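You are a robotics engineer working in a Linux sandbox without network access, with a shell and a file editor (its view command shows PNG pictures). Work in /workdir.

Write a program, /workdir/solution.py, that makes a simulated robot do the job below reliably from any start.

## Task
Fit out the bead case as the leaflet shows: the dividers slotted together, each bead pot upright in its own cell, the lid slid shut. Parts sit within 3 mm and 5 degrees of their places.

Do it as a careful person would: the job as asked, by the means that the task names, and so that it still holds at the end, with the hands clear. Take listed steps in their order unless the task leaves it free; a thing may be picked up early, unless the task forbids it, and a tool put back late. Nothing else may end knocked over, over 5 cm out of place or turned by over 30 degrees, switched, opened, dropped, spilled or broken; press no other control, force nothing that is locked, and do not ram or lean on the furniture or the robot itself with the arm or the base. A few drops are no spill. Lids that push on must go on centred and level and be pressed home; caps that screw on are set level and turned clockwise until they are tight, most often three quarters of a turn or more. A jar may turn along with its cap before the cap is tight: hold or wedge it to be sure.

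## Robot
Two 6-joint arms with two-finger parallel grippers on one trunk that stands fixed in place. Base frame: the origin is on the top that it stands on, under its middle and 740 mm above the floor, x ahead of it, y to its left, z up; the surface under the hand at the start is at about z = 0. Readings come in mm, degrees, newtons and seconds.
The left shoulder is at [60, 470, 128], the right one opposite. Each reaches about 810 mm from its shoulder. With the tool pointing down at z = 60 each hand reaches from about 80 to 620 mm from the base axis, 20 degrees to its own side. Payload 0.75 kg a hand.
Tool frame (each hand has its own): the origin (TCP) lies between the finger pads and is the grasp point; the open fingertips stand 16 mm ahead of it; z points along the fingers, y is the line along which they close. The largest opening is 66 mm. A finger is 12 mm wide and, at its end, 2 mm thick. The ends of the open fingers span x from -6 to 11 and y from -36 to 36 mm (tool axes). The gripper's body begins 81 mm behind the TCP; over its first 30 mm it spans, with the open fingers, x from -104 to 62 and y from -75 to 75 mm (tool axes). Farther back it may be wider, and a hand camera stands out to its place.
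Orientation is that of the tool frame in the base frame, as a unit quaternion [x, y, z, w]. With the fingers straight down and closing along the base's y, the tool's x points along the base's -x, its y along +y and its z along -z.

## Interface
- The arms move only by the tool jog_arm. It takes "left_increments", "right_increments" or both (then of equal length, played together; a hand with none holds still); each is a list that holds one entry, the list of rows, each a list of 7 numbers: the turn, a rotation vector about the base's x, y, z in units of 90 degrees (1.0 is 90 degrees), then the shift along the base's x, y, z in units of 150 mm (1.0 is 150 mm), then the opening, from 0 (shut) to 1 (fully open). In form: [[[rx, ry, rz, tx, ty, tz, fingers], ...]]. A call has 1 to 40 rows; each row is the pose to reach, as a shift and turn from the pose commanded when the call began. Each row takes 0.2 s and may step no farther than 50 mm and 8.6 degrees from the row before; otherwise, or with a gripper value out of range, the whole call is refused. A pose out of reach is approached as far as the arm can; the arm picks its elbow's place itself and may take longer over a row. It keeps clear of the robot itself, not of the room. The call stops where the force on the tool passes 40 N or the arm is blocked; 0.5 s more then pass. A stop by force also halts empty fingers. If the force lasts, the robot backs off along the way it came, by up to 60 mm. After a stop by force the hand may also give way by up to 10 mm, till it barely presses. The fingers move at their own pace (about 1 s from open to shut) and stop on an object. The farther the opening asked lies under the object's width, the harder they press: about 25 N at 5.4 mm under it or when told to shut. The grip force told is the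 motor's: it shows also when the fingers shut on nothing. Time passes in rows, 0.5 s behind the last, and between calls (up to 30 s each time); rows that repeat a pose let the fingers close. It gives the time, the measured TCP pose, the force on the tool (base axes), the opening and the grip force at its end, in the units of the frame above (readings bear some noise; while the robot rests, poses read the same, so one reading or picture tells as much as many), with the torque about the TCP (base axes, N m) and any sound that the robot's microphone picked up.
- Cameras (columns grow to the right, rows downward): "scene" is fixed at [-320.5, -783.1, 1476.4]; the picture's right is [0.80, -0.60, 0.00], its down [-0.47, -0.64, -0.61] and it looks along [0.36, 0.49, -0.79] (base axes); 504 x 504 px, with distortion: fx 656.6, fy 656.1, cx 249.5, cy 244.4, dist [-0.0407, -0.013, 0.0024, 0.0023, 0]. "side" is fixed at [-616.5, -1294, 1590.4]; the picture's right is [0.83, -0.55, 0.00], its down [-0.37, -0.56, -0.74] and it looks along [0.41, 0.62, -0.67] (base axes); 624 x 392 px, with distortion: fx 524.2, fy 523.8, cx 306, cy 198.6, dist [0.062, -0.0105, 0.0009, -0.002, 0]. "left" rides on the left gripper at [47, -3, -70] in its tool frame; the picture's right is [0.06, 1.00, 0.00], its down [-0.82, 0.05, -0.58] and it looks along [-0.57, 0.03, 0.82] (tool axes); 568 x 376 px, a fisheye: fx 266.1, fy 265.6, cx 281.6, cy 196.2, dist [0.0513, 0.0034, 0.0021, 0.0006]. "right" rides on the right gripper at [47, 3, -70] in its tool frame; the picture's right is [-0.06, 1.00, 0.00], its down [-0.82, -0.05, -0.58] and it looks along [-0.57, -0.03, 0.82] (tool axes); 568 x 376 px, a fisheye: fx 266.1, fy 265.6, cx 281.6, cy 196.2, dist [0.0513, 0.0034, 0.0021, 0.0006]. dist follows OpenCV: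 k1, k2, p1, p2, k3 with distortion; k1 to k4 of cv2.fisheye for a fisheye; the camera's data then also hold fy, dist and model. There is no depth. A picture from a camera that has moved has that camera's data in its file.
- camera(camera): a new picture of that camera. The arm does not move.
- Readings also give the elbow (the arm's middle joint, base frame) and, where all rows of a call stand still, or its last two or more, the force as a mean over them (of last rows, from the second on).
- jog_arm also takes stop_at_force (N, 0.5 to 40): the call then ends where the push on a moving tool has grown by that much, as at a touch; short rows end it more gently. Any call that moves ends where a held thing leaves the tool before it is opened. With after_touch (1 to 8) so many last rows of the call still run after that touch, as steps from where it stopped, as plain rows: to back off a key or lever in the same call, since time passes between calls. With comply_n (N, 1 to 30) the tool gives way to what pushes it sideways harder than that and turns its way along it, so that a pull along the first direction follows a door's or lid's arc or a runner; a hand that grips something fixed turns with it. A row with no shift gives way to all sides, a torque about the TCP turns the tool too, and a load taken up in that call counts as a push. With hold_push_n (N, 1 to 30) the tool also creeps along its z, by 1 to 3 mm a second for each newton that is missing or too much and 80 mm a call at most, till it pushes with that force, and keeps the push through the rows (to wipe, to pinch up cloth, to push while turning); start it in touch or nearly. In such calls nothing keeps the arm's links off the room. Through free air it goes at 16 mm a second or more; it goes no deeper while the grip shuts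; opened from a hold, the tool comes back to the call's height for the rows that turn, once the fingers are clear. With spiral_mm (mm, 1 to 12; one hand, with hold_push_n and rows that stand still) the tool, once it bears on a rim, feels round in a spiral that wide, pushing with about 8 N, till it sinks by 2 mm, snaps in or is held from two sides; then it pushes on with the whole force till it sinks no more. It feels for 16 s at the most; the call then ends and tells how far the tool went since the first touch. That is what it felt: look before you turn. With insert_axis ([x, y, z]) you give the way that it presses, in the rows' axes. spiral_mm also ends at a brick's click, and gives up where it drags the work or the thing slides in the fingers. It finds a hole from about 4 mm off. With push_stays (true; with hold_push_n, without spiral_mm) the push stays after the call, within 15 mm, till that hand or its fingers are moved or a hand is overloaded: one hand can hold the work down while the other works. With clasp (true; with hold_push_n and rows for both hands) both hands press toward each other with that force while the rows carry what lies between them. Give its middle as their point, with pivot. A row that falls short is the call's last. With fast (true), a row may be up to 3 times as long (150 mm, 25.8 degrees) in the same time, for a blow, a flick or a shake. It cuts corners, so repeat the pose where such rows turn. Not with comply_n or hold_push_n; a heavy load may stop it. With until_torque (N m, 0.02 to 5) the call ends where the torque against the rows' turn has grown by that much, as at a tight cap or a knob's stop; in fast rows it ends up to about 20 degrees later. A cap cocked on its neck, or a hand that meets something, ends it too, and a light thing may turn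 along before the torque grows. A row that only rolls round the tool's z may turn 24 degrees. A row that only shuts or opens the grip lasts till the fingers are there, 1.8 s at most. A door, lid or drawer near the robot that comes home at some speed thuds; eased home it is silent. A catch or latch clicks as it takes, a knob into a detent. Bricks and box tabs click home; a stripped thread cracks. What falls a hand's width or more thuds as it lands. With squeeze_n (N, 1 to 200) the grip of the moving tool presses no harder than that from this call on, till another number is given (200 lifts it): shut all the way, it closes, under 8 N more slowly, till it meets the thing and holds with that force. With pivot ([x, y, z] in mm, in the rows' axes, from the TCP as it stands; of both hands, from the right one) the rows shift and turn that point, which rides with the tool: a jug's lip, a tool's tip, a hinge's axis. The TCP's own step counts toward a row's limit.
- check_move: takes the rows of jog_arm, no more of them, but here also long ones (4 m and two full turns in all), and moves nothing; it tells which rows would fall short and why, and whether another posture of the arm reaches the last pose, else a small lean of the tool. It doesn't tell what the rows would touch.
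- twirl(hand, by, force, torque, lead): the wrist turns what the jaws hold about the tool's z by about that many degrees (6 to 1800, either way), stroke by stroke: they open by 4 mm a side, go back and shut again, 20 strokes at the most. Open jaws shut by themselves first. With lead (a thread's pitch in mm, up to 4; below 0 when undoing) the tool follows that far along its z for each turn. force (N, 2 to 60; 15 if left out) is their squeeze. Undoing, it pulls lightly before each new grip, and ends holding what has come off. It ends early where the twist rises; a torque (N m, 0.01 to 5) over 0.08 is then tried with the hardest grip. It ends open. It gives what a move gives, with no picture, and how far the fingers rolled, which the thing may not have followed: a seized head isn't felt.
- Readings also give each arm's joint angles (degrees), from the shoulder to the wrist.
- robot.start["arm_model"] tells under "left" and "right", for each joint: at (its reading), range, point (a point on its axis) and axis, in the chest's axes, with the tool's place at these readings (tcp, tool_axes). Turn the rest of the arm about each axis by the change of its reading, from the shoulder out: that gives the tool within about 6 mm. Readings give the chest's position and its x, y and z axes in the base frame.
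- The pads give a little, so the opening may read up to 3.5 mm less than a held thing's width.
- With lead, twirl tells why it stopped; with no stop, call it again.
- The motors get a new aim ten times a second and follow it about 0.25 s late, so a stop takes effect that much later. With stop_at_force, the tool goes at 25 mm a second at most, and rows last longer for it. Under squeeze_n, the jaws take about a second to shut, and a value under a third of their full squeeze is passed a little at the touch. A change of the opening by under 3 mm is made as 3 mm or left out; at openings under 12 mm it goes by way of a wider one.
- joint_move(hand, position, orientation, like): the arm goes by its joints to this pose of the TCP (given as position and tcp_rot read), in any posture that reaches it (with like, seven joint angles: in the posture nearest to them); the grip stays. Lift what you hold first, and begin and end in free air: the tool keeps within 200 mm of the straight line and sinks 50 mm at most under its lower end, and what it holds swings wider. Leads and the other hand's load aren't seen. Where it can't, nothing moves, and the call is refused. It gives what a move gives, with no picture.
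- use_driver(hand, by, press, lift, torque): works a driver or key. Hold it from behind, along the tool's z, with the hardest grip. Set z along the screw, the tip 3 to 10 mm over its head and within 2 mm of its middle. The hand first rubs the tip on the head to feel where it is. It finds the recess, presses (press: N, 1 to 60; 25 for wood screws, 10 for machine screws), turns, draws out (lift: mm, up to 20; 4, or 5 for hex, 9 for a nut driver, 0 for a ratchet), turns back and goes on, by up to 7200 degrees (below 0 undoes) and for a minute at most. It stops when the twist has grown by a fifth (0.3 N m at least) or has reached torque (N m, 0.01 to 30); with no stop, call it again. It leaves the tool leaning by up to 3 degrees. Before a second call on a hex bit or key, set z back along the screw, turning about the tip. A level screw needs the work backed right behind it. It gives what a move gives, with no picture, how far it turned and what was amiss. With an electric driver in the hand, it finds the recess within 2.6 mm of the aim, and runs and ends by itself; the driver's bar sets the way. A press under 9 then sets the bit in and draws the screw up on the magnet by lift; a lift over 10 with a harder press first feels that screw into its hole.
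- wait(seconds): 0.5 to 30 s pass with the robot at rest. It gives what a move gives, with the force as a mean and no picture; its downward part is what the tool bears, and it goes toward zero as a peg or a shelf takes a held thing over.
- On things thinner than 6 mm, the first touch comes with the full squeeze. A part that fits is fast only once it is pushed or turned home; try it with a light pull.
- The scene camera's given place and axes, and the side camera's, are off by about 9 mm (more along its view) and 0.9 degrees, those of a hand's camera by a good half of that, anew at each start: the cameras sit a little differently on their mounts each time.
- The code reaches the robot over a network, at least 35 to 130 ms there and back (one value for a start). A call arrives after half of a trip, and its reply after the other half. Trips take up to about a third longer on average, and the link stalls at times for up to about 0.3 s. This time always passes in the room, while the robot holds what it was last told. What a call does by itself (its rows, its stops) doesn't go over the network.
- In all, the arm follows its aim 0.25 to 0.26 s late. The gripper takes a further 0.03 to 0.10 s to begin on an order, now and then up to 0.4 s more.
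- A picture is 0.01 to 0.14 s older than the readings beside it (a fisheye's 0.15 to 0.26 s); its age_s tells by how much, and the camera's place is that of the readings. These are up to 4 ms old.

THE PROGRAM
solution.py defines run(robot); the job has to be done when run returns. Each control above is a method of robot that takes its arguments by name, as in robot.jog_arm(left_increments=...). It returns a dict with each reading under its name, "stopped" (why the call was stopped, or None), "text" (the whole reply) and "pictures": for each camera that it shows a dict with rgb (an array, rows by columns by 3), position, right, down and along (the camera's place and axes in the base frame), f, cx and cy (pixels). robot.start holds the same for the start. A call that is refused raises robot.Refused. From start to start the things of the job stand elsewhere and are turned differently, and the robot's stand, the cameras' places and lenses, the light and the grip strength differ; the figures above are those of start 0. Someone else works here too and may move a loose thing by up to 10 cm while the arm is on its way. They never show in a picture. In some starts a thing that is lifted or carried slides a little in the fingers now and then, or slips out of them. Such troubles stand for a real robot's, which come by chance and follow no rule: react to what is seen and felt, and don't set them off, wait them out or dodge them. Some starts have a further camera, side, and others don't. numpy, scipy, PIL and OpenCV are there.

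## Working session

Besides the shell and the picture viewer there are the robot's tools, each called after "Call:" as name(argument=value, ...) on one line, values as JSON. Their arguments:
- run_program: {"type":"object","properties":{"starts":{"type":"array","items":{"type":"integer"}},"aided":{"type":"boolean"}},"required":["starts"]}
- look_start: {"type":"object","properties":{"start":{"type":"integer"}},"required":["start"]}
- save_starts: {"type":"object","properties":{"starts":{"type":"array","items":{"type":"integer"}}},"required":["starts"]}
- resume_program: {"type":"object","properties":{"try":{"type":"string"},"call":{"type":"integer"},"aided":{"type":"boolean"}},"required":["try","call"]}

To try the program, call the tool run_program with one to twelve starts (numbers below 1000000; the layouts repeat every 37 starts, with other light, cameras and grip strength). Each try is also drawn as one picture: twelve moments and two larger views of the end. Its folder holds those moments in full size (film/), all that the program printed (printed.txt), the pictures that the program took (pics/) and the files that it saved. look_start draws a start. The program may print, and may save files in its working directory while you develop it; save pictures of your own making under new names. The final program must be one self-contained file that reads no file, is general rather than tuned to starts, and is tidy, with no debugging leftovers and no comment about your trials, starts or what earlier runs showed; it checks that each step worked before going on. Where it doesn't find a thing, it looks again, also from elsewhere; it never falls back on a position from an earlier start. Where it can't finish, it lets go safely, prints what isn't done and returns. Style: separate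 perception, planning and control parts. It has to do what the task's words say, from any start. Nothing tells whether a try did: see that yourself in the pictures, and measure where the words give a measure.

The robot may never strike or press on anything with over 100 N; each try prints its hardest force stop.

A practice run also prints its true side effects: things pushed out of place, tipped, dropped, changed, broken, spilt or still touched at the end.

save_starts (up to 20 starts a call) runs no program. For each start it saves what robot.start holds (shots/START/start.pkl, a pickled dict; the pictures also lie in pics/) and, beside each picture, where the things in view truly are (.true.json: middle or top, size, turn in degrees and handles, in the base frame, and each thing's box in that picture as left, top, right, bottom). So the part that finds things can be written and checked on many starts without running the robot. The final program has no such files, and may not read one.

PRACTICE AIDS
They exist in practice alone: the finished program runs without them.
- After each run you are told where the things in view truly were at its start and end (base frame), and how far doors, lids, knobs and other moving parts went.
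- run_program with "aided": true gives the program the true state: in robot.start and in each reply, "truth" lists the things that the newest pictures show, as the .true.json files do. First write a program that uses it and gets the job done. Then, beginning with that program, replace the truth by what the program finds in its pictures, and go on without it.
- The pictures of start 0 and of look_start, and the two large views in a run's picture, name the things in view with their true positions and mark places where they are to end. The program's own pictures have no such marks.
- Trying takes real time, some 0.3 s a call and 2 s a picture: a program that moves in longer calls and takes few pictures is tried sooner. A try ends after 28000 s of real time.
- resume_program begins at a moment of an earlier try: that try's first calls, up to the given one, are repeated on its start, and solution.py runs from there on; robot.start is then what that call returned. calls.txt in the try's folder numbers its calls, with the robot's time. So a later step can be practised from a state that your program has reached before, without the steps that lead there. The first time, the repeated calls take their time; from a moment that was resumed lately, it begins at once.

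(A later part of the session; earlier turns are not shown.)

```bash
cd /workdir && cat src/40_vision.py src/45_belief.py
```

```text
# ======================================================================================
# Perception: pictures and edges
# ======================================================================================

FINGER_OUTLINE = np.array([(-27.8, 7.1, -54), (-2.4, 0, 15.7), (7.6, 0, 15.7), (7.6, 1.4, 15.7),
                           (13.4, 15.1, -14.1), (17, 24, -26), (19, 45, -36), (0, 70, -50), (-40, 60, -80)])


class Colour:
    """A paint: its red-green and yellow-blue tint, its range of brightness, how pale it may look."""

    def __init__(self, red, yellow, dimmest=0, brightest=255, palest=1.0):
        self.tint, self.palest = np.array([red, yellow]), palest
        self.levels = math.log(dimmest + 10), math.log(brightest + 10)

    def distance(self, rgb, vivid=False):
        """How far colours are from this paint, in steps that can just be told apart."""
        level = rgb.mean(-1) + 10
        red, yellow = tint_of(rgb)
        size = self.tint @ self.tint
        palest = 1.0 if vivid and size > 0.03 else self.palest
        share = np.clip((red * self.tint[0] + yellow * self.tint[1]) / (size + 1e-9), palest, 1.5)
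        off = np.hypot(red - share * self.tint[0], yellow - share * self.tint[1])
        shade = np.log(level) - np.clip(np.log(level), *self.levels)
        return np.hypot(off / (0.016 + 0.1 * share * math.sqrt(size)), shade / 0.25)

    def likeness(self, rgb):
        return sum(0.5 / (1 + (self.distance(rgb, vivid) / 2) ** 4) for vivid in (False, True))


def tint_of(rgb):
    total = rgb.sum(-1) + 30
    return (rgb[..., 0] - rgb[..., 1]) / total, ((rgb[..., 0] + rgb[..., 1]) / 2 - rgb[..., 2]) / total


class Picture:
    """One picture of a hand camera with its fisheye lens."""

    def __init__(self, data, gains=1.0):
        self.rgb = cv2.GaussianBlur((data["rgb"] * gains).astype(np.float32), (0, 0), 0.6)
        self.focal, self.centre = np.array([data["f"], data["fy"]]), np.array([data["cx"], data["cy"]])
        self.lens = np.array(data["dist"], float)
        self.mask_fingers(None, 0)

    def project(self, points):
        radius = np.hypot(points[..., 0], points[..., 1]) + 1e-9
        angle = np.arctan2(radius, points[..., 2])
        k, a = self.lens, angle * angle
        bent = angle * (1 + a * (k[0] + a * (k[1] + a * (k[2] + a * k[3]))))
        return points[..., :2] * (bent / radius)[..., None] * self.focal + self.centre

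    def mask_fingers(self, tool, gap):
        """Notes for each pixel how far it is from the fingers and from the picture's rim."""
        rows, columns = self.rgb.shape[:2]
        free = np.zeros((rows, columns), np.uint8)
        cv2.circle(free, tuple(int(c) for c in self.centre), int(1.16 * self.focal[0]), 1, -1)
        free[[0, -1]], free[:, [0, -1]] = 0, 0
        for side in (-1, 1) if tool is not None else ():
            corners = (FINGER_OUTLINE + (0, gap / 2, 0)) * (1, side, 1)
            line = np.linspace(corners, np.roll(corners, -1, 0), 8, axis=1).reshape(-1, 3)
            cv2.fillPoly(free, [self.project(apply(tool, line)).round().astype(np.int32)], 0)
        self.room = cv2.distanceTransform(free, cv2.DIST_L2, 3)

    @staticmethod
    def sample(image, pixels):
        flat = pixels.reshape(-1, 2).astype(np.float32)
        count = len(flat)
        flat = np.pad(flat, ((0, -count % 1024 + 1024 * (count == 0)), (0, 0))).reshape(-1, 1024, 2)
        values = cv2.remap(image, flat, None, cv2.INTER_LINEAR, borderMode=cv2.BORDER_CONSTANT)
        return values.reshape(-1, *image.shape[2:])[:count].reshape(pixels.shape[:-1] + image.shape[2:])

    def ridges(self, trace, colour, reach, most=5):
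        """The likeliest colour steps along each normal: their offsets and strengths (0 to 1)."""
        steps = np.arange(-math.ceil(reach) - 2, math.ceil(reach) + 2.1, 0.5)
        line = trace.pixels[:, None] + steps[:, None] * trace.normals[:, None]
        beside = trace.normals[:, None, ::-1] * (1.3, -1.3)
        colours = sum(self.sample(self.rgb, line + k * beside) for k in (-1, 0, 1)) / 3
        change = colours[:, 4:-2] - colours[:, 2:-4]
        slope = np.linalg.norm(change - 0.4 * change.mean(2, keepdims=True), axis=2)
        before, here, after = slope[:, :-2], slope[:, 1:-1], slope[:, 2:]
        contrast = np.maximum(here - 1.0, 0) / (colours[:, 4:-4].mean(2) + 25)
        strength = contrast ** 2 / (contrast ** 2 + 0.045 ** 2) * (here >= before) * (here > after)
        strength *= self.sample(self.room, line[:, 4:-4]) > 2.0
        far, faint = colour.distance(colours), colour.distance(colours, vivid=True)
        behind, ahead = trace.covered[:, :1], trace.covered[:, 1:]
        inner, outer = np.where(behind, far[:, :-8], far[:, 8:]), np.where(behind, far[:, 8:], far[:, :-8])
        fading = np.where(behind, 1, -1) * (faint[:, 8:] - faint[:, :-8])
        border = (0.15 + 0.85 / (1 + (inner / 3.5) ** 4)) * np.clip(0.15 + 0.45 * fading, 0.05, 1)
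        within = 0.3 + 0.7 / (1 + (np.maximum(inner, outer) / 4) ** 4)
        strength *= np.where(behind != ahead, border, np.where(behind, within, 1.0))
        offsets = steps[4:-4] + np.clip((before - after) / (4 * (before - 2 * here + after) - 1e-6), -0.3, 0.3)
        best = np.argsort(-strength * (1 - 0.3 * (offsets / reach) ** 2), axis=1)[:, :most]
        return np.take_along_axis(offsets, best, 1), np.take_along_axis(strength, best, 1)


class Trace:
    """Where a shape's edges show in a picture, and how they move as its pose changes."""

    def __init__(self, picture, shape, pose, blocked):
        eye = inverse(pose)[:3, 3]
        points, tangents, groups = shape.contour(eye)
        in_view = apply(pose, points)
        pixels = picture.project(in_view)
        keep = np.flatnonzero((in_view[:, 2] > 10) & (picture.sample(picture.room, pixels) > 3.0))
        keep = keep[~blocked(in_view[keep])]
        points, tangents, groups, in_view, pixels = (a[keep] for a in (points, tangents, groups, in_view, pixels))
        motion = np.stack([picture.project(in_view + 0.01 * axis) - pixels for axis in pose[:3, :3].T], 2) / 0.01
        course = np.einsum("nij,nj->ni", motion, tangents)
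        normals = unit(course)[:, ::-1] * (1, -1)
        pull = np.einsum("ni,nij->nj", normals, motion)
        scale, speed = np.linalg.norm(pull, axis=1), np.linalg.norm(course, axis=1)
        aside = 1.8 * pull / scale[:, None] ** 2
        covered = np.stack([shape.hides(3 * (points + s * aside) - 2 * eye, eye, 0) for s in (-1, 1)], 1)
        covered &= shape.painted(points)[:, None]
        i, j = cKDTree(pixels).query_pairs(5.0, output_type="ndarray").T
        close = ((np.abs(((pixels[i] - pixels[j]) * normals[i]).sum(1)) < 2.2)
                 & (np.abs((normals[i] * normals[j]).sum(1)) > 0.97)
                 & (np.linalg.norm(np.cross(points[i] - points[j], tangents[i]), axis=1) > 1.5))
        crowded = np.isin(np.arange(len(points)), np.r_[i[close], j[close]])
        border = covered[:, 0] != covered[:, 1]
        lesser = np.where(border[i] != border[j], np.where(border[i], j, i), np.maximum(i, j))
        keep = (speed > 0.25 * scale) & ~np.isin(np.arange(len(points)), lesser[close])
        self.pixels, self.normals, self.groups = pixels[keep], normals[keep], groups[keep]
        self.covered, self.blur = covered[keep], np.hypot(0.25 + 0.5 * crowded, 0.15 * scale)[keep]
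        self.slopes = np.c_[np.radians(np.cross(points, pull)), pull][keep]
        self.share = (np.minimum(speed, 1.0) * np.where(border, 1.5, 0.6))[keep]

    def weights(self, trust):
        """The points of one edge err together, so a long edge counts for less than its sum."""
        return trust / (0.35 ** 2 + np.bincount(self.groups, trust)[self.groups] / 2 * self.blur ** 2)

    def weight(self, trust):
        return self.slopes.T @ (self.slopes * self.weights(trust)[:, None])


class Fit:
    """A pose found in a picture, with the weight of its evidence and how well the edges agree."""

    def __init__(self, pose, weight, pull, quality, count):
        self.pose, self.weight, self.pull, self.quality, self.count = pose, weight, pull, quality, count


def kinship(misses, strengths, width):
    return strengths * np.exp(-0.5 * np.square(misses / width))


def settle(trace, offsets, strengths, mean, spread, starts, widths):
    """Pulls each start toward the ridges near it; gives the steps and their scores."""
    stiffness, steps = np.linalg.inv(spread), starts
    for width in widths:
        misses = offsets - (steps @ trace.slopes.T)[..., None]
        near = kinship(misses, strengths, width)
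        total = near.sum(2) + 0.15
        weights = 0.3 * trace.share / width ** 2 / total
        normal = np.einsum("mn,ni,nj->mij", weights * near.sum(2), trace.slopes, trace.slopes, optimize=True)
        force = (weights * (near * misses).sum(2)) @ trace.slopes + (mean - steps) @ stiffness
        steps = steps + np.linalg.solve(normal + stiffness, force[..., None])[..., 0]
    near = kinship(offsets - (steps @ trace.slopes.T)[..., None], strengths, widths[-1]).max(2)
    strain = np.einsum("mi,ij,mj->m", steps - mean, stiffness, steps - mean)
    return steps, 0.4 * np.log(near + 0.15) @ trace.share - 0.5 * strain


def track(picture, shape, colour, expected, spread, blocked=lambda points: np.zeros(len(points), bool)):
    """Fits a shape whose pose in the camera is expected within the covariance spread."""
    pose, step, random = expected, np.zeros(6), np.random.default_rng(0)
    for radius in (40.0, 8.0, 3.0, 0.5):
        pose = pose @ twist(step)
        trace = Trace(picture, shape, pose, blocked)
        count = len(trace.pixels)
        if count < 8:
            return None
        search = np.linalg.inv(np.linalg.inv(spread) + 6 * trace.slopes.T @ trace.slopes / (count * radius ** 2))
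        doubt = np.percentile(np.sqrt(np.einsum("ni,ij,nj->n", trace.slopes, search, trace.slopes)), 85)
        if radius > 1 and doubt < radius / 5:
            step = np.zeros(6)
            continue
        offsets, strengths = picture.ridges(trace, colour, np.clip(3 * doubt, 3, 50))
        starts, width = np.zeros((1, 6)), max(0.8, doubt / 4)
        if doubt > 0.6:
            pool = random.standard_normal((1500, 6)) * random.uniform(0.3, 1.5, (1500, 1)) @ np.linalg.cholesky(search).T
            few = slice(None, None, 1 + count // 120)
            misses = (offsets[few] - (pool @ trace.slopes[few].T)[..., None]).astype(np.float32)
            scores = kinship(misses, strengths[few], width).max(2) @ trace.share[few]
            starts = np.r_[starts, pool[np.argsort(-scores)[:24]]]
        widths = np.geomspace(width, max(0.6, doubt / 15), 8)
        steps, scores = settle(trace, offsets, strengths, untwist(inverse(pose) @ expected), spread, starts, widths)
        step = steps[np.argmax(scores)]
    misses = offsets - (trace.slopes @ step)[:, None]
    near = kinship(misses, strengths, 0.6)
    miss, trust = np.take_along_axis(misses, near.argmax(1)[:, None], 1)[:, 0], near.max(1)
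    pull, quality = trace.slopes.T @ (trace.weights(trust) * miss), float(np.average(trust, weights=trace.share))
    return Fit(pose @ twist(step), trace.weight(trust), pull, quality, len(trust))
# ======================================================================================
# Perception: what is known of the arms and the things
# ======================================================================================

CAMERA_MOUNT = {"left": (-28.0, -26.4, 83.6, 47, -3, -70.2), "right": (-26.9, -28.55, 90.2, 47, 3, -70.6)}
ARM_DOUBT = {"offset": (2.5,) * 6, "flex": (0.01, 0.15, 0.8, 1.5, 2.0, 0.01), "base": (0.25,) * 3 + (3.0,) * 3,
             "mount": (0.6,) * 3 + (4.5, 4.5, 7.0), "slack": (0.06,) * 6}


class Belief:
    """One joint Gaussian over named blocks of six unknowns."""

    def __init__(self):
        self.mean, self.cov, self.blocks = np.zeros(0), np.zeros((0, 0)), {}

    def reset(self, name, doubt):
        if name not in self.blocks:
            self.blocks[name] = np.arange(6) + len(self.mean)
            self.mean, self.cov = np.pad(self.mean, (0, 6)), np.pad(self.cov, (0, 6))
        self.fade(name, 0.0, doubt)

    def fade(self, name, keep, doubt):
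        """Keeps a share of what is known of a block and adds new doubt."""
        i = self.blocks[name]
        self.mean[i] *= keep
        self.cov[i] *= keep
        self.cov[:, i] *= keep
        self.cov[i, i] += np.square(doubt)

    def widen(self, name, cov):
        self.cov[np.ix_(self.blocks[name], self.blocks[name])] += cov

    def save(self):
        return self.mean.copy(), self.cov.copy()

    def restore(self, saved):
        self.mean, self.cov = saved[0].copy(), saved[1].copy()

    def value(self, mean=None):
        mean = self.mean if mean is None else mean
        return lambda name: mean[self.blocks[name]]

    def linearise(self, pose_of, names, at):
        """The pose at a state, the state's entries that it depends on, and its slopes."""
        pose = pose_of(self.value(at))
        back, columns, slopes = inverse(pose), np.concatenate([self.blocks[n] for n in names]), []
        for column in columns:
            nudged = at.copy()
            nudged[column] += 1e-3
            slopes.append(untwist(back @ pose_of(self.value(nudged))) / 1e-3)
        return pose, columns, np.array(slopes).T

    def predict(self, pose_of, names):
        pose, columns, slopes = self.linearise(pose_of, names, self.mean)
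        return pose, slopes @ self.cov[np.ix_(columns, columns)] @ slopes.T + 1e-4 * np.eye(6)

    def absorb(self, pose_of, names, fit, around=None):
        """Takes in a fit; it is linearised at around, or else at its own outcome."""
        at = self.mean if around is None else around
        for _ in range(4):
            pose, columns, slopes = self.linearise(pose_of, names, at)
            cross = self.cov[:, columns] @ slopes.T
            miss = untwist(inverse(fit.pose) @ pose) + slopes @ (self.mean - at)[columns]
            gain = cross @ np.linalg.inv(np.eye(6) + fit.weight @ slopes @ cross[columns])
            mean = self.mean + gain @ (fit.pull - fit.weight @ miss)
            if around is not None or np.abs(mean - at).max() < 0.5:
                break
            at = mean
        cov = self.cov - gain @ fit.weight @ cross.T
        self.mean, self.cov = mean, (cov + cov.T) / 2


class Wrist:
    """Where one arm's tool and camera truly are, given its joint readings."""

    def __init__(self, belief, side, arm):
        self.belief, self.side, self.arm, self.q, self.gap = belief, side, arm, None, FULL_GAP
        self.mount_guess = twist(CAMERA_MOUNT[side])
        self.names = [(side, part) for part in ("offset", "flex", "base", "slack")]
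        self.forget()

    def forget(self):
        for part, doubt in ARM_DOUBT.items():
            self.belief.reset((self.side, part), doubt)

    def note(self, q, gap):
        """Takes new readings; the joints' play is partly new after a move."""
        if self.q is not None:
            keep = math.exp(-np.abs(q - self.q).max() / 20)
            doubt = np.multiply(ARM_DOUBT["slack"], math.sqrt(1 - keep ** 2))
            self.belief.fade((self.side, "slack"), keep, doubt)
        self.q, self.gap = q, gap

    def error(self, value, q):
        side = self.side
        return value((side, "offset")) + value((side, "flex")) * self.arm.loads(q) + value((side, "slack"))

    def base(self, value):
        return shift(*self.arm.shoulder) @ twist(value((self.side, "base"))) @ shift(*-self.arm.shoulder)

    def pose(self, value=None, q=None):
        value, q = value or self.belief.value(), self.q if q is None else q
        return self.base(value) @ self.arm.forward(q + self.error(value, q))

    def mount(self, value=None):
        return self.mount_guess @ twist((value or self.belief.value())((self.side, "mount")))

    def camera(self, value=None, q=None):
        return self.pose(value, q) @ self.mount(value)

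    def links(self, q):
        value = self.belief.value()
        return self.base(value), self.arm.links(q + self.error(value, q))

    def solids(self, q, gap):
        """The hand, the forearm and the upper arm as placed solids."""
        base, (elbow, wrist, _, tool) = self.links(q)
        return [(base @ tool, hand_solid(gap)), (base @ limb(elbow, wrist), post(36, -45, 325)),
                (base @ limb(self.arm.shoulder, elbow), post(45, -40, 330))]

    def readings(self, pose):
        """The joint readings at which the tool truly has this pose; None if out of reach."""
        value = self.belief.value()
        true = q = self.arm.solve(inverse(self.base(value)) @ pose)
        for _ in range(0 if true is None else 2):
            q = true - self.error(value, q)
        return q


class Thing:
    """A part whose pose is known relative to its carrier: the room, a wrist or another thing."""

    def __init__(self, belief, name, shape, colour):
        self.belief, self.name, self.shape, self.colour = belief, name, shape, colour
        self.carrier, self.local, self.last_seen, self.fell = None, None, None, False
        belief.reset(name, np.ones(6))

    @property
    def names(self):
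        return [self.name] + (self.carrier.names if self.carrier else [])

    def put(self, pose, doubt, carrier=None):
        self.carrier = carrier
        self.local = inverse(carrier.pose()) @ pose if carrier else pose
        self.belief.reset(self.name, doubt)

    def lose(self):
        self.last_seen, self.fell = self.pose()[:3, 3], self.fell or isinstance(self.carrier, Wrist)
        self.carrier, self.local = None, None

    def loosen(self, doubt):
        """Adds doubt; for a held thing it is given in the axes of the fingertips."""
        slopes = np.eye(6)
        if isinstance(self.carrier, Wrist):
            tips = inverse(self.local) @ shift(*TIP)
            slopes = np.array([untwist(tips @ twist(step) @ inverse(tips)) for step in slopes]).T
        self.belief.widen(self.name, slopes @ np.diag(np.square(doubt)) @ slopes.T)

    def pose(self, value=None):
        if self.local is None:
            raise Trouble(f"the place of the {self.name} is not known")
        value = value or self.belief.value()
        pose = self.local @ twist(value(self.name))
        return self.carrier.pose(value) @ pose if self.carrier else pose
```

```bash
cd /workdir && cat src/50_world.py
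```

```text
# ======================================================================================
# Perception: finding the things of the job
# ======================================================================================

SIDES = ("left", "right")
BOARD_TOP, CASE_FLOOR, DIVIDER_HIGH, LID_REST = 12.0, 5.2, 14.0, 8.0
WOOD_RGB = np.array([162.0, 138.0, 103.0])
WOOD, GREEN_MAT = Colour(0.062, 0.12, 25, 255, 0.75), Colour(-0.09, -0.016, 15, 100, 0.6)
PALE_WOOD, DARK_WOOD = Colour(0.02, 0.067, 60, 255, 0.8), Colour(0.07, 0.075, 0, 95, 0.5)
GLOSSY_DARK_WOOD = Colour(0.07, 0.05, 0, 130, 0.2)
POT_COLOURS = {"red": Colour(0.38, 0.17, 20, 255, 0.45), "orange": Colour(0.235, 0.255, 30, 255, 0.5),
               "yellow": Colour(0.07, 0.32, 40, 255, 0.45), "green": Colour(-0.28, 0.08, 25, 255, 0.35),
               "teal": Colour(-0.26, -0.13, 30, 255, 0.38), "blue": Colour(-0.075, -0.31, 25, 255, 0.4),
               "purple": Colour(0.115, -0.22, 25, 255, 0.45), "pink": Colour(0.205, 0.015, 50, 255, 0.5),
               "white": Colour(-0.006, 0.002, 85, 255)}
CASE_RIM = np.r_[lattice((-80, 80), np.linspace(-80, 80, 9), (58,)), lattice(np.linspace(-70, 70, 9), (92,), (58,))]


def level_doubt(across, about, up=0.1):
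    """The doubt about a thing that stands on a level top."""
    return np.array([0.05, 0.05, about, across, across, up])


def lying_doubt(across, about):
    """The doubt about a pot on its side; its own x axis points down."""
    return np.array([about, 1.0, 0.1, 0.6, across, across])


def free_doubt(across, about):
    return np.array([about] * 3 + [across] * 3, float)


def is_pot(thing):
    return isinstance(thing.shape, PotShape)


class View:
    """A hand camera's picture together with the arms' readings at that moment."""

    def __init__(self, world, side, data):
        self.side, self.data, self.wrist = side, data, world.wrists[side]
        self.q, self.gap = self.wrist.q, self.wrist.gap
        self.other = world.wrists[world.other(side)]
        self.other_q, self.other_gap = self.other.q, self.other.gap
        self.develop(world.gains[side])

    def develop(self, gains):
        self.gains, self.picture = gains, Picture(self.data, gains)
        self.picture.mask_fingers(inverse(self.wrist.mount()), self.gap)

    def camera(self, value=None):
        return self.wrist.camera(value, self.q)

    def locate(self, points, blocked=None):
        """The pixels of points in the room, and which of them show."""
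        in_view = apply(inverse(self.camera()), points)
        pixels = self.picture.project(in_view)
        seen = (Picture.sample(self.picture.room, pixels) > 2) & (in_view[..., 2] > 20)
        if blocked:
            seen[seen] = ~blocked(in_view[seen])
        return pixels, seen

    def fullness(self, points):
        """Grows with the share of the points that show and with their nearness."""
        return self.locate(points)[1].mean() / math.dist(self.camera()[:3, 3], points.mean(0))


class Mosaic:
    """Several views laid over each other on level planes, within a region (x0, x1, y0, y1)."""

    def __init__(self, world, views, region, step, screened=True):
        self.views, self.step, self.planes = views, step, {}
        self.xs, self.ys = np.arange(region[0], region[1], step), np.arange(region[2], region[3], step)
        self.screens = [screened and world.screen(view, None) for view in views]

    def plane(self, z):
        """For each sighting of a grid point: the point's number, its colour and a weight."""
        if z not in self.planes:
            points, sightings = lattice(self.xs, self.ys, [z]), []
            for view, blocked in zip(self.views, self.screens):
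                pixels, seen = view.locate(points, blocked)
                distances = np.linalg.norm(points[seen] - view.camera()[:3, 3], axis=1)
                sightings.append((np.flatnonzero(seen), Picture.sample(view.picture.rgb, pixels[seen]),
                                  np.minimum(1, (300 / distances) ** 3)))
            self.planes[z] = [np.concatenate(column) for column in zip(*sightings)]
        return self.planes[z]

    def sweep(self, thing, height, yaws, most):
        """The level poses that best suit a thing's colour, the best first."""
        inside, around, size = thing.shape.inside, thing.shape.around, (len(self.xs), len(self.ys))
        points = np.r_[inside, around]
        shares = np.r_[np.full(len(inside), 1 / len(inside)), np.full(len(around), -0.7 / max(len(around), 1))]
        rim = math.ceil(np.hypot(*points[:, :2].T).max() / self.step) + 1
        scores = np.zeros((len(yaws), *size))
        for z in np.unique(points[:, 2]):
            numbers, colours, weights = self.plane(height + z)
            total = np.bincount(numbers, weights * (thing.colour.likeness(colours) - 0.2), math.prod(size))
            layer = np.pad((total / (0.3 + np.bincount(numbers, weights, math.prod(size)))).reshape(size), rim)
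            chosen = points[:, 2] == z
            for k, yaw in enumerate(yaws):
                cells = np.rint(apply(turn(z=yaw), points[chosen])[:, :2] / self.step).astype(int) + rim
                for (i, j), share in zip(cells, shares[chosen]):
                    scores[k] += share * layer[i:i + size[0], j:j + size[1]]
        poses, apart_by = [], np.clip(np.ptp(inside, axis=0)[:2] * 0.7, 22, 60) * (0.6 if thing.shape.slim else 1, 1)
        while len(poses) < most and scores.max() > 0.08:
            k, i, j = np.unravel_index(np.argmax(scores), scores.shape)
            poses.append(shift(self.xs[i], self.ys[j], height) @ turn(z=yaws[k]))
            offsets = apply(inverse(poses[-1]), lattice(self.xs, self.ys, [0]))[:, :2] / apart_by
            scores[:, np.linalg.norm(offsets, axis=1).reshape(size) < 1] = -1
        return poses


class World:
    """Everything that the program knows of the room, learnt from the hand cameras."""

    def __init__(self, arms):
        self.belief = Belief()
        self.wrists = {side: Wrist(self.belief, side, arms[side]) for side in SIDES}
        self.gains, self.casts = {side: np.ones(3) for side in SIDES}, {side: [] for side in SIDES}
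        thing = functools.partial(Thing, self.belief)
        self.case, self.board = thing("case", case_shape(), WOOD), thing("board", board_shape(), GREEN_MAT)
        self.lid = thing("lid", lid_shape(), DARK_WOOD)
        self.long = [thing(f"long divider {k}", divider_shape(174.6, (-30, 30)), PALE_WOOD) for k in (1, 2)]
        self.short = [thing(f"short divider {k}", divider_shape(150.4), GLOSSY_DARK_WOOD) for k in (1, 2)]
        self.pots = [thing(f"{name} pot", PotShape(), colour) for name, colour in POT_COLOURS.items()]
        self.parts = [*self.long, *self.short, self.lid, *self.pots]

    @staticmethod
    def other(side):
        return SIDES[side == "left"]

    def note(self, reply):
        for side, wrist in self.wrists.items():
            wrist.note(wrist.arm.joints(reply), reply[side + "_finger_gap"])

    def placed(self, *without):
        """The loose things whose places are known, as placed solids."""
        return [(thing.pose(), thing.shape) for thing in (self.case, *self.parts)
                if thing.local is not None and thing not in without]

    def screen(self, view, thing):
        """A test for points, in the camera's frame, that the other arm or another thing hides."""
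        back = inverse(view.camera())
        placed = [(back @ pose, solid) for pose, solid in self.placed(thing) + view.other.solids(view.other_q, view.other_gap)]
        placed = [(inverse(pose), apply(pose, solid.middle), solid) for pose, solid in placed]

        def blocked(points):
            result, rays = np.zeros(len(points), bool), unit(points)
            for relation, middle, solid in placed:
                near = np.flatnonzero(middle @ middle - np.maximum(rays @ middle, 0) ** 2 < solid.radius ** 2)
                if len(near):
                    result[near] |= solid.hides(apply(relation, points[near]), relation[:3, 3], 0.4)
            return result
        return blocked

    @staticmethod
    def relation(view, thing):
        """A thing's pose in a camera as a function of the unknowns, and the blocks it uses."""
        names = list(dict.fromkeys([*view.wrist.names, (view.side, "mount"), *thing.names]))
        return (lambda value: inverse(view.camera(value)) @ thing.pose(value)), names

    def see(self, view, thing, enough):
        """Fits a thing near where it is expected, and learns from a good fit. None if it does not show."""
        if not view.locate(apply(thing.pose(), thing.shape.skin))[1].any():
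            return None
        pose_of, names = self.relation(view, thing)
        expected, spread = self.belief.predict(pose_of, names)
        fit = track(view.picture, thing.shape, thing.colour, expected, 1.5 * spread, self.screen(view, thing))
        if fit is None or fit.count < thing.shape.least:
            return None
        if fit.quality >= enough:
            self.belief.absorb(pose_of, names, fit)
        return fit

    def follow(self, views, thing, roams, enough):
        """Fits a thing that may have moved by one of the roams, preferring the first ones.

        Gives the quality of the fit, or None if no view shows the thing."""
        before, outcomes, counts = self.belief.save(), [], []
        for rank, roam in enumerate(roams):
            thing.loosen(roam)
            fits = [fit for view in views if (fit := self.see(view, thing, enough - 0.05))]
            if fits:
                counts.append(sum(fit.count for fit in fits))
                quality = sum(fit.quality * fit.count for fit in fits) / max(counts[-1], 0.8 * counts[0])
                outcomes.append((quality - 0.07 * rank, quality, self.belief.save()))
            self.belief.restore(before)
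            if not outcomes or max(outcome[0] for outcome in outcomes) > 0.72 - 0.14 * rank:
                break
        _, quality, after = max(outcomes, key=lambda outcome: outcome[0], default=(0, None, before))
        if outcomes and quality >= enough:
            self.belief.restore(after)
        return quality

    def vagueness(self, view, thing):
        """How far off, in mm, a thing's outline might be after a fit in this view."""
        trace = Trace(view.picture, thing.shape, inverse(view.camera()) @ thing.pose(), self.screen(view, thing))
        lever = np.r_[[math.radians(thing.shape.radius)] * 3, 1, 1, 1]
        weight = trace.weight(np.minimum(trace.share, 1)) / np.outer(lever, lever) + np.eye(6) / 9
        return math.sqrt(np.linalg.inv(weight).trace())

    def see_fingers(self, view):
        """Learns how the camera sits on the hand from the fingers in its picture."""
        pose_of, names = (lambda value: inverse(view.wrist.mount(value))), [(view.side, "mount")]
        fit = track(Picture(view.data), fingers_shape(view.gap), WOOD, *self.belief.predict(pose_of, names))
        if fit is None or fit.quality < 0.5:
            return False
        self.belief.absorb(pose_of, names, fit)
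        view.develop(view.gains)
        return True

    def balance(self, view):
        """Learns a camera's colour cast from the case's rim."""
        pixels, seen = view.locate(apply(self.case.pose(), CASE_RIM))
        colours = Picture.sample(view.picture.rgb, pixels[seen]) / view.gains
        if len(colours) > 8 and np.median(colours, 0).max() < 240:
            gains = WOOD_RGB / np.median(colours, 0)
            self.casts[view.side].append(gains / gains.mean())
            self.gains[view.side] = np.median(self.casts[view.side], 0)

    def recalibrate(self, views):
        """Fits all views anew and learns the arms' errors again, linearised at what is known now."""
        facts, now = [], self.belief.value()
        for view in views:
            view.develop(self.gains[view.side])
            pose_of, names = (lambda value, wrist=view.wrist: inverse(wrist.mount(value))), [(view.side, "mount")]
            if view.gap > 60 and sum(fact[2] == names for fact in facts) < 3:
                fit = track(Picture(view.data), fingers_shape(view.gap), WOOD, pose_of(now), np.eye(6))
                facts.append((view, pose_of, names, fit))
            for thing, doubt in ((self.case, free_doubt(3.5, 0.85)), (self.board, free_doubt(1.7, 0.4))):
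                pose_of, names = self.relation(view, thing)
                fit = track(view.picture, thing.shape, thing.colour, pose_of(now), np.diag(doubt ** 2), self.screen(view, thing))
                facts.append((view, pose_of, names, fit))
        readings = [(wrist, wrist.q, wrist.gap) for wrist in self.wrists.values()]
        for _ in range(2):
            around = self.belief.mean.copy()
            for wrist in self.wrists.values():
                wrist.forget()
            for thing in (self.case, self.board):
                self.belief.reset(thing.name, level_doubt(30, 10))
            for view, pose_of, names, fit in facts:
                view.wrist.note(view.q, view.gap)
                if fit is not None and fit.quality > 0.58 and fit.count > 60:
                    self.belief.absorb(pose_of, names, fit, around)
            for wrist, q, gap in readings:
                wrist.note(q, gap)

    def adopt(self, thing, guesses, views, enough=0.5, good=1.0, looks=3):
        """Tries guesses (pose, doubt) in the fullest views and keeps the best; gives its quality."""
        before = self.belief.save()
        best, best_quality = (thing.local, thing.carrier, before), 0.0
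        for pose, doubt in guesses:
            self.belief.restore(before)
            thing.put(pose, doubt)
            points, seen = apply(pose, thing.shape.skin), {}
            for view in sorted(views, key=lambda view: -view.fullness(points)):
                if fit := self.see(view, thing, 0.35):
                    seen[view] = fit.quality
                if len(seen) == looks or max(seen.values(), default=1) < (0.25, 0.4)[len(seen) > 1]:
                    break
            quality = np.mean(list(seen.values())) - 0.05 / len(seen) if seen else 0.0
            if quality > max(best_quality, enough) and self.plausible(thing, seen):
                best, best_quality = (thing.local, None, self.belief.save()), quality
                if quality >= good:
                    break
        thing.local, thing.carrier, after = best
        self.belief.restore(after)
        return best_quality

    def plausible(self, thing, views):
        """A part lies within no other, a divider is not the board's rim, and a pot has its own colour."""
        if thing not in self.parts:
            return True
        if thing.shape.slim and abs(abs(apply(inverse(self.board.pose()), thing.pose()[:3, 3])[0]) - 158) < 10:
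            return False
        if Solids(self.placed(thing)).gap(apply(thing.pose(), thing.shape.inside)) < (4 if thing.shape.slim else 1):
            return False
        paints = [paint for view in views if (paint := self.paint(view, thing)) is not None] if is_pot(thing) else []
        return not paints or min(self.pots, key=lambda pot: pot.colour.distance(np.array(paints)).mean()) is thing

    def paint(self, view, pot):
        """The colour that a pot shows; None if it is mostly hidden."""
        pixels, seen = view.locate(apply(pot.pose(), pot.shape.inside), self.screen(view, pot))
        return np.median(Picture.sample(view.picture.rgb, pixels[seen]), 0) if seen.mean() > 0.8 else None

    def cap_evidence(self, view, pot):
        """Above zero if the end that is taken for the cap has the neck line and no beads."""
        eye = apply(inverse(pot.pose()), view.camera()[:3, 3])
        angles = math.atan2(eye[1], eye[0]) + np.linspace(-0.8, 0.8, 25)
        heights = np.arange(6.0, 17.1, 0.5)
        marks = []
        for end in (1, -1):
            points = np.array([[(17 * math.cos(a), 17 * math.sin(a), end * z) for z in heights] for a in angles])
            pixels, seen = view.locate(apply(pot.pose(), points))
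            if not seen.all():
                return 0.0
            change = np.diff(np.log(Picture.sample(view.picture.rgb, pixels) + 10), axis=1)
            common = change.mean(0)
            marks.append(np.abs(common[heights[1:] < 13]).mean() - np.abs(change - common)[:, heights[1:] > 12].mean())
        return 100 * (marks[0] - marks[1])

    def ground(self, point):
        """The height of what lies under a point: the case's floor, the board or the table."""
        for thing, half, height in ((self.case, (76, 88), BOARD_TOP + CASE_FLOOR), (self.board, (160, 400), BOARD_TOP)):
            if (np.abs(apply(inverse(thing.pose()), point)[:2]) < half).all():
                return height
        return 0.0

    def pot_guesses(self, pot, point, across=5.0):
        """A pot near a point may stand or lie; one that fell may also stand on its cap."""
        place = shift(point[0], point[1], self.ground(point))
        lying = [(place @ shift(z=17.7) @ turn(z=yaw) @ turn(y=90), lying_doubt(across, 18)) for yaw in range(0, 360, 45)]
        standing = [(place @ shift(z=20) @ flip, level_doubt(across, 0.1, 0.4)) for flip in (turn(), turn(x=180))]
        return [standing[0], *lying] + standing[1:] * pot.fell

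    def find_case(self, view, x, y):
        """Looks through a view for the case, somewhere about a point."""
        mosaic = Mosaic(self, [view], (x - 260, x + 260, y - 380, y + 380), 5.0, screened=False)
        poses = mosaic.sweep(self.case, BOARD_TOP, range(-30, 31, 6), 3)
        return self.adopt(self.case, [(pose, level_doubt(15, 5)) for pose in poses], [view], enough=0.55, looks=1) > 0

    def find(self, things, views, region):
        """Looks through views for things whose places are not known."""
        mosaic = Mosaic(self, views, region, 3.5)
        yaws = heading(self.board.pose()) + np.arange(-12, 13, 4)
        for thing in things:
            if is_pot(thing):
                guesses = [guess for pose in mosaic.sweep(thing, 24, [0], 3) for guess in self.pot_guesses(thing, pose[:3, 3])]
            else:
                height = BOARD_TOP + (LID_REST if thing is self.lid else DIVIDER_HIGH)
                guesses = [(pose, level_doubt(4, 2.5)) for pose in mosaic.sweep(thing, height, yaws, 8)]
            self.adopt(thing, guesses, views, enough=0.38, good=0.52)
```

```bash
cd /workdir && cat src/55_planner.py src/20_arm.py
```

```text
# ======================================================================================
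# Planning
# ======================================================================================

SAFE_HEIGHT, OVER_POTS = 80.0, 62.0
FOOT_BARRED, FOOT_FREE = 0.0, 35.0
LONG_SLOTS = [shift(x, 0, CASE_FLOOR + DIVIDER_HIGH) for x in (26, -26)]
SHORT_SLOTS = [shift(0, y, CASE_FLOOR + DIVIDER_HIGH) @ turn(z=90) for y in (30, -30)]
CELLS = [shift(x, y, CASE_FLOOR + 20) for x in (52, 0, -52) for y in (60, 0, -60)]
LID_SHUT, LID_AT_MOUTH, MOUTH_MIDDLE = shift(0, -4, 48.0), 184.0, 2.9
GROUND = Solid([(-900, 900, -1200, 1200, -200, -BOARD_TOP), (-160, 160, -400, 400, -BOARD_TOP, 0)])
WALLS = Solid([(375, 600, -1200, 1200, -20, 1200), (-900, 600, 680, 900, -20, 1200)])
LEAFLET = shift(185, 30, -BOARD_TOP) @ turn(y=30), Solid([(0, 150, -177, 177, 0, 380)])
UNEXPLORED = Solid([(-900, 900, -1200, 1200, -200, 105), (530, 900, -1200, 1200, 0, 1200), (-900, 900, 640, 900, 0, 1200)])


@dataclass
class Grip:
    """The tool's pose on a part, what it costs, and the part's width between the fingers."""
    pose: np.ndarray
    cost: float
    width: float


@dataclass
class Handling:
    """How a kind of part is held: its grips, its symmetries, and the fingers' play around it."""
    grips: list
    spins: list
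    approach_plays: tuple
    release_plays: tuple


def pinch(point, yaw=0.0, pitch=0.0, roll=0.0, beyond=0.0):
    """The tool's pose with the middle of its fingertips at a point, or a little beyond it."""
    return shift(*point) @ downward(yaw, pitch, roll) @ shift(z=beyond) @ shift(*-TIP)


BRACE = pinch((0, 101, 44), -90, -22)
POT_HANDLING = Handling(
    [Grip(pinch((0, 0, 13.5), 0, pitch, roll), abs(pitch) / 80 + abs(roll) / 50, 35)
     for pitch in (0, -12, 12, -24, 24) for roll in (0, -5, 5)]
    + [Grip(pinch((0, 0, 13), 0, pitch, beyond=2), 0.4, 35) for pitch in (-45, 45, -55, 55)]
    + [Grip(pinch((0, 0, 0), 0, pitch, beyond=4), 0.2, 35) for pitch in (-90, 90, -75, 75, -105, 105)]
    + [Grip(pinch((0, 0, -11), 0, pitch, beyond=2), 0.4, 35) for pitch in (-130, 130, 180)]
    + [Grip(pinch((0, 0, 0), roll=roll, beyond=beyond), 0.4 - beyond / 20, 39.2) for roll in (-90, 90) for beyond in (2, -6)],
    [turn(z=yaw) for yaw in range(0, 360, 15)], (23, 15, 8), (11, 6, 3.6))
DIVIDER_HANDLING = Handling(
    [Grip(pinch((0, 0, 1), 90, pitch), abs(pitch) / 80, 4) for pitch in (0, -12, 12, -24, 24, -34, 34)],
    [turn(), turn(z=180)], (20, 12), (11,))
LID_HANDLING = Handling(
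    [Grip(pinch((0, -75, 7), yaw, pitch), abs(pitch) / 80, 13.2) for yaw in (0, 180) for pitch in (0, -12, 12)],
    [turn()], (21,), (11,))


def handling(thing):
    return POT_HANDLING if is_pot(thing) else DIVIDER_HANDLING if thing.shape.slim else LID_HANDLING


@dataclass
class Stance:
    """How an arm meets a part that lies at some pose."""
    cost: float
    spin: np.ndarray
    gap: float
    rise: float
    room: float


@dataclass
class Move:
    """One hand takes a part and sets it down at a pose."""
    side: str
    grip: Grip
    take: Stance
    pose: np.ndarray
    leave: Stance


def strain(q):
    """A cost for an arm that is stretched out or whose wrist is nearly straight or much turned."""
    return 0.02 * max(0, 48 - q[2]) + 0.02 * max(0, 30 - q[4]) + 0.002 * abs(q[3]) + 0.0005 * abs(q[5])


class Planner:
    """Chooses grips, places to look from and ways that keep clear of everything known."""

    def __init__(self, world, permits):
        self.world, self.permits, self.random = world, permits, np.random.default_rng(1)
        self.explored, self.stands, self.failures = False, {}, []

    def fixtures(self):
        placed = [(shift(), post(60, 0, 1200))]
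        for wrist in self.world.wrists.values():
            foot = shift(*wrist.arm.shoulder[:2])
            placed += [(foot, post(108, 0, 20)), (foot, post(68, 0, 165))]
        if not self.explored:
            return placed + [(shift(), UNEXPLORED)]
        board = self.world.board.pose()
        return placed + list(self.stands.values()) + [(board, WALLS), (board @ LEAFLET[0], LEAFLET[1])]

    def note_stand(self, thing):
        """A part that is ready to hand rests on low holders; they stay in the way."""
        low, high = thing.shape.skin.min(0), thing.shape.skin.max(0)
        top = BOARD_TOP + LID_REST - thing.pose()[2, 3]
        self.stands[thing] = thing.pose(), Solid([(low[0] - 9, high[0] + 9, low[1], high[1], top - 20, top)])

    def obstacles(self, *without, extra=()):
        ground = [(self.world.board.pose(), GROUND)] if self.explored else []
        return Solids(self.fixtures() + ground + self.world.placed(*without) + list(extra))

    def airspace(self, side, *without, other_at=()):
        """What an arm on its way must avoid, also wherever a pot may have been put meanwhile."""
        other = self.world.wrists[self.world.other(side)]
        arms = [(pose, Solid(solid.solid + (-20, 20) * 3, solid.rounding and solid.rounding + 20))
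                for q in (other.q, *other_at) for pose, solid in other.solids(q, other.gap)]
        return self.obstacles(*without, extra=[*arms, (shift(), Solid([(-900, 900, -1200, 1200, -200, OVER_POTS)]))])

    def comfortable(self, side, q, foot_room=FOOT_FREE):
        """Whether each joint has some range to spare, with the elbow bent and the wrist unflipped."""
        arm = self.world.wrists[side].arm
        within = (arm.limits[:, 0] + 6 < q).all() and (q < arm.limits[:, 1] - 6).all()
        return within and q[2] > 27 and abs(q[3]) < 110 and q[4] > 15 and (q[2] < 100 or arm.foot_room(q) > foot_room)

    def reach(self, side, tool, foot_room=FOOT_FREE):
        q = self.world.wrists[side].readings(tool)
        return q if q is not None and self.comfortable(side, q, foot_room) else None

    def allowed(self, side, tool, rise, gap):
        """Whether the robot lets a hand go down to a pose near its own foot, with a little to spare."""
        wrist = self.world.wrists[side]
        nearer = shift(*7 * unit((wrist.arm.shoulder - tool[:3, 3]) * (1, 1, 0))) @ tool
        postures = [wrist.readings(shift(z=height) @ nearer) for height in (rise + 100, rise, rise / 2, 0)]
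        return all(q is not None for q in postures) and self.permits(side, postures, gap)

    def clearance(self, side, q, gap, solids, load=None):
        """How far an arm, its hand and the points of its load keep from the solids."""
        wrist = self.world.wrists[side]
        base, (elbow, joint, _, tool) = wrist.links(q)
        fingers, body = hand_skin(round(gap))
        tool = base @ tool
        limbs = solids.distances(apply(base, np.linspace(elbow, joint, 5))).min(0) - (65, 35, 35, 35, 40)
        room = min(solids.gap(apply(tool, fingers)), solids.gap(apply(tool, body)) - 5, limbs.min())
        return room if load is None else min(room, solids.gap(apply(tool, load)))

    def lifted(self, side, q, height):
        """A posture above another: straight above, or else swung up about the shoulder."""
        tool = self.world.wrists[side].pose(q=q)
        straight = self.reach(side, shift(z=height) @ tool, FOOT_BARRED)
        return straight if straight is not None else q - (0, math.degrees(height / 550), 0, 0, 0, 0)

    def rest(self, side):
        """A posture in which an arm is out of the way."""
        arm = self.world.wrists[side].arm
        return arm.solve(shift(*arm.shoulder[:2] * (1, 0.92) + (270, 0), 280) @ downward())

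    def line(self, side, a, b, step):
        """Postures on the straight way between two others, about a step apart at the tool."""
        arm = self.world.wrists[side].arm
        tools = np.array([arm.forward(q)[:3, 3] for q in np.linspace(a, b, 5)])
        count = math.ceil(max(np.linalg.norm(np.diff(tools, axis=0), axis=1).sum(), 4.5 * np.abs(b - a).max(), 1) / step)
        return np.linspace(a, b, count + 1)[1:]

    def path(self, side, goal, gap, thing=None):
        """Corners of a free way from an arm's posture to another."""
        wrist = self.world.wrists[side]
        solids = self.airspace(side, thing)
        load = thing and apply(inverse(wrist.pose()) @ thing.pose(), thing.shape.skin)

        def room(q):
            return min(self.clearance(side, q, gap, solids, load), wrist.arm.foot_room(q) - FOOT_FREE + 10)

        ends = [(wrist.arm.forward(q), room(q) - 3) for q in (wrist.q, goal)]

        @functools.cache
        def leeway(a, b):
            """The least clearance on a leg; near either end, only what is less than there counts."""
            least = math.inf
            for q in self.line(side, np.array(a), np.array(b), 18):
                tool, here = wrist.arm.forward(q), room(q)
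                if here < min(at_end + 0.15 * apart(tool, end)[0] for end, at_end in ends):
                    least = min(least, here)
                    if least < 8:
                        break
            return least

        ups, downs = ([tuple(self.lifted(side, q, h) if h else q) for h in (0, 35, 80, 150)] for q in (wrist.q, goal))
        middles = [(), (self.lifted(side, (wrist.q + goal) / 2, 120),), (self.rest(side),)]
        ways = sorted(itertools.product(range(3), range(4), range(4)), key=lambda way: 3 * way[0] + way[1] + way[2])
        for _ in range(40):
            near = (wrist.q, goal)[self.random.integers(2)]
            q = near + (self.rest(side) - near) * self.random.uniform(0, 0.6) + self.random.normal(0, 10, 6)
            if self.comfortable(side, q):
                ways += [(len(middles), k, k) for k in (0, 2)]
                middles.append((q,))
        for margin, (middle, i, j) in itertools.product((20, 8), ways):
            corners = list(dict.fromkeys([ups[0], ups[i], *map(tuple, middles[middle]), downs[j], downs[0]]))
            if all(leeway(a, b) >= margin for a, b in zip(corners, corners[1:])):
                return np.array(corners)
        raise Trouble(f"the {side} arm has no free way")

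    def stance(self, side, thing, pose, grip, plays, solids):
        """The easiest way to have a part at a pose in a grip; None if there is none."""
        rise = max(SAFE_HEIGHT - apply(pose, thing.shape.skin)[:, 2].min(), 25)
        arm, gaps, options, best = self.world.wrists[side].arm, np.add(plays, grip.width), [], None
        for spin in handling(thing).spins:
            tool = pose @ spin @ grip.pose
            aslant = abs(tool[2, 1]) > 0.2 or tool[2, 2] > -0.55
            if not aslant and (high := self.reach(side, shift(z=rise) @ tool, FOOT_BARRED)) is not None:
                if (low := self.reach(side, tool, FOOT_BARRED)) is not None:
                    cramped = max(0, FOOT_FREE - min(arm.foot_room(low), arm.foot_room(high)))
                    failed = sum(side == hand and np.less(apart(tool, tried), (15, 8)).all() for hand, tried in self.failures)
                    options.append((strain(low) + 0.3 * strain(high) + 0.015 * cramped + 0.3 * failed, cramped, spin, low, high))
        for effort, cramped, spin, low, high in sorted(options, key=lambda option: option[0]):
            if best and effort >= best.cost:
                break
            headroom = self.clearance(side, high, gaps[0], solids)
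            effort += 0.03 * max(0, 25 - headroom)
            for rank, gap in enumerate(gaps if headroom > 6 else ()):
                if best is None or effort + 0.15 * rank < best.cost:
                    room = self.clearance(side, low, gap, solids)
                    cost = effort + 0.15 * rank + 0.04 * max(0, 8 - room) + 0.25 * max(0, 2 - room)
                    if room > -2.5 and (best is None or cost < best.cost):
                        if not cramped or self.allowed(side, pose @ spin @ grip.pose, rise, gap):
                            best = Stance(cost, spin, gap, rise, room)
        return best

    def route(self, thing, target, waystations):
        """The first move of the cheapest series that brings a part to a target, if need be by waystations."""
        kind, solids, wrists = handling(thing), self.obstacles(thing), self.world.wrists
        poses = [thing.pose(), target, *waystations]
        holds = list(itertools.product(SIDES, kind.grips))
        free_holds = range(len(holds))
        holds += [(side, Grip(inverse(poses[0]) @ wrist.pose(), 0, wrist.gap + 0.5))
                  for side, wrist in wrists.items() if thing.carrier is wrist]

        @functools.cache
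        def stance(place, hold, taking):
            if place == 0 and len(holds) > len(free_holds):
                return Stance(0, turn(), 0, 0, 0) if hold not in free_holds else None
            side, grip = holds[hold]
            return self.stance(side, thing, poses[place], grip, kind.approach_plays if taking else kind.release_plays, solids)

        def moves(a, b):
            for hold in range(len(holds)) if a == 0 else free_holds:
                if (take := stance(a, hold, True)) and (leave := stance(b, hold, False)):
                    side, grip = holds[hold]
                    yield 1 + grip.cost + take.cost + leave.cost, Move(side, grip, take, poses[b], leave)

        last = 1 + min((holds[k][1].cost + end.cost for k in free_holds if (end := stance(1, k, False))), default=math.inf)
        ticket, done = itertools.count(), set()
        queue = [(0, next(ticket), 0, None, 0, None)]
        while queue and last < math.inf:
            _, _, spent, origin, place, first = heapq.heappop(queue)
            if origin is not None and place not in done:
                cost, move = min(moves(origin, place), key=lambda option: option[0], default=(0, None))
                if move:
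                    guess = spent + cost + last * (place != 1)
                    heapq.heappush(queue, (guess, next(ticket), spent + cost, None, place, first or move))
            elif place == 1 and origin is None:
                return first
            elif place not in done:
                done.add(place)
                for onward in range(1, len(poses)):
                    guess = spent + (1.8 + last if onward != 1 else 0)
                    heapq.heappush(queue, (guess, next(ticket), spent, place, onward, first))
        raise Trouble(f"no hand can bring the {thing.name} to its place")

    def free_places(self, thing):
        """Free places on the board or the table: some roomy, some that both arms reach."""
        board, case = self.world.board.pose(), self.world.case.pose()
        local = lattice(np.arange(-225, 140, 15.0), np.arange(-240, 380, 15.0), [25])
        points = apply(board, local[np.abs(np.abs(local[:, 0]) - 160) > 24])
        points = points[(np.abs(apply(inverse(case), points)[:, :2]) > (84, 96)).any(1)]
        low = [(pose, Solid(solid.solid + (0, 0, 0, 0, 0, 30), solid.rounding)) for pose, solid in self.fixtures()]
        room = Solids(low + self.world.placed(thing)).distances(points).min(0)
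        spans = np.array([np.linalg.norm((points - wrist.arm.shoulder)[:, :2], axis=1) for wrist in self.world.wrists.values()])
        spots = []
        for merit, count in ((np.minimum(room, 90) - 0.15 * np.abs(spans.min(0) - 400), 5),
                             (np.minimum(room, 45) - 0.4 * np.maximum(spans.max(0), 500), 4)):
            merit[room < 28] = -math.inf
            for _ in range(count):
                if merit.max() > -math.inf:
                    spots.append(points[np.argmax(merit)])
                    merit[np.linalg.norm(points - spots[-1], axis=1) < 55] = -math.inf
        return [shift(*spot[:2], self.world.ground(spot)) for spot in spots]

    def pot_waystations(self, pot):
        """Poses in which a pot may be stood or laid."""
        places = self.free_places(pot)
        stations = [place @ shift(z=20) for place in places]
        if lean(pot.pose()) > 30:
            stations += [place @ shift(z=17.8) @ turn(z=yaw) @ turn(y=90) for place in places[:3] for yaw in range(0, 360, 60)]
        return stations

    def vantages(self, blank, target, merit, distances, slant=28, aside=0.0, other_at=(), count=30):
        """Postures from which a camera, as in the view blank, looks at a target; the best first."""
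        side, options = blank.side, []
        solids = self.airspace(side, other_at=other_at)
        for _ in range(100 * count):
            attitude = downward(*self.random.uniform((-180, -slant, -slant), (180, slant, slant)))
            ray = unit(np.r_[self.random.uniform((-0.5, -aside), (-0.15, aside)), 1])
            eye = target - apply(attitude, ray) * self.random.uniform(*distances)
            q = self.reach(side, shift(*eye - apply(attitude, blank.wrist.mount_guess[:3, 3])) @ attitude)
            if q is not None and strain(q) < 0.5 and self.clearance(side, q, FULL_GAP, solids) > 25:
                view = copy.copy(blank)
                view.q, view.other_q, view.other_gap = q, blank.other.q, blank.other.gap
                options.append((merit(view), q))
                if len(options) == count:
                    break
        return [q for _, q in sorted(options, key=lambda option: -option[0])]
# ======================================================================================
# Models: the arm
# ======================================================================================

JOINTS = [0, 1, 3, 4, 5, 6]
UPPER_ARM = (59.55, 300.0)
FOREARM = 300.0
WRIST_TO_TCP = 199.75
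FULL_GAP = 66.0
FOOT_RADIUS, FOOT_HEIGHT = 82.0, 77.0
FINGER_BALLS = np.array([(1, 28, -9, 49), (1, -28, -9, 49), (-3, 37, -65, 67), (-3, -37, -65, 67)], float)


def about_y(angle):
    c, s = math.cos(angle), math.sin(angle)
    return np.array([[c, 0, s], [0, 1, 0], [-s, 0, c]])


def about_z(angle):
    c, s = math.cos(angle), math.sin(angle)
    return np.array([[c, -s, 0], [s, c, 0], [0, 0, 1]])


class Arm:
    """Nominal kinematics of one arm, in the base frame."""

    def __init__(self, side, start):
        self.side, model = side, start["arm_model"][side]
        self.shoulder = np.add(model["point"][1], start["chest position"])
        self.limits = np.array(model["range"])[JOINTS]
        self.sign = math.copysign(1, model["axis"][0][2])

    def links(self, q):
        """Elbow, wrist, the forearm's rotation and the tool's pose."""
        a = np.radians(q)
        upper = about_z(self.sign * a[0]) @ about_y(a[1])
        fore = upper @ about_y(a[2])
        elbow = self.shoulder + upper @ (UPPER_ARM[0], 0, UPPER_ARM[1])
        wrist = elbow + FOREARM * fore[:, 2]
        tool = np.eye(4)
        tool[:3, :3] = fore @ about_z(self.sign * a[3]) @ about_y(a[4]) @ about_z(self.sign * a[5])
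        tool[:3, 3] = wrist + WRIST_TO_TCP * tool[:3, 2]
        return elbow, wrist, fore, tool

    def forward(self, q):
        return self.links(q)[3]

    def joints(self, reply):
        """The joint angles of a reply, refined by its finer reading of the tool's position."""
        q = np.array(reply[self.side + "_joint angles"])[JOINTS]
        here = self.forward(q)[:3, 3]
        slopes = np.array([self.forward(q + d)[:3, 3] - here for d in np.eye(6) * 0.01]).T / 0.01
        return q + slopes.T @ np.linalg.solve(slopes @ slopes.T + 4 * np.eye(3), reply[self.side + "_position"] - here)

    def solve(self, tool):
        """Joint angles with the elbow up and the wrist unflipped; None if out of reach."""
        x, y, z = tool[:3, 3] - WRIST_TO_TCP * tool[:3, 2] - self.shoulder
        upper, kink = math.hypot(*UPPER_ARM), math.atan2(*UPPER_ARM)
        cosine = (x * x + y * y + z * z - upper ** 2 - FOREARM ** 2) / (2 * upper * FOREARM)
        if abs(cosine) >= 1:
            return None
        bend, swing = math.acos(cosine), math.atan2(y, x)
        lift = (math.atan2(math.hypot(x, y), z) - kink
                - math.atan2(FOREARM * math.sin(bend), upper + FOREARM * cosine))
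        m = (about_z(swing) @ about_y(lift + bend + kink)).T @ tool[:3, :3]
        return np.degrees([self.sign * swing, lift, bend + kink,
                           self.sign * math.atan2(m[1, 2], m[0, 2]),
                           math.acos(np.clip(m[2, 2], -1, 1)),
                           self.sign * math.atan2(m[2, 1], -m[2, 0])])

    def foot_room(self, q):
        """About how far the hand is from where the robot would stop it before the arm's own foot."""
        points = apply(self.forward(q), FINGER_BALLS[:, :3]) - (*self.shoulder[:2], FOOT_HEIGHT)
        beyond = np.maximum([np.hypot(*points[:, :2].T) - FOOT_RADIUS, points[:, 2]], 0)
        return (np.hypot(*beyond) - FINGER_BALLS[:, 3]).min()

    def loads(self, q):
        """Rough moments of the arm's own weight about its joints, in N m."""
        elbow, wrist, fore, tool = self.links(q)
        hand = wrist + 90 * tool[:3, 2]
        out = about_z(math.radians(self.sign * q[0]))[:, 0]
        bend_axis = (fore @ about_z(math.radians(self.sign * q[3])))[:, 1]
        at_wrist = np.array([wrist[1] - hand[1], hand[0] - wrist[0], 0]) * 9
        at_elbow = (9 * (hand - elbow) + 4 * (wrist - elbow)) @ out
        at_shoulder = at_elbow + 21 * (elbow - self.shoulder) @ out
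        return np.array([0, at_shoulder, at_elbow, self.sign * at_wrist @ fore[:, 2],
                         at_wrist @ bend_axis, 0]) / 1000
```

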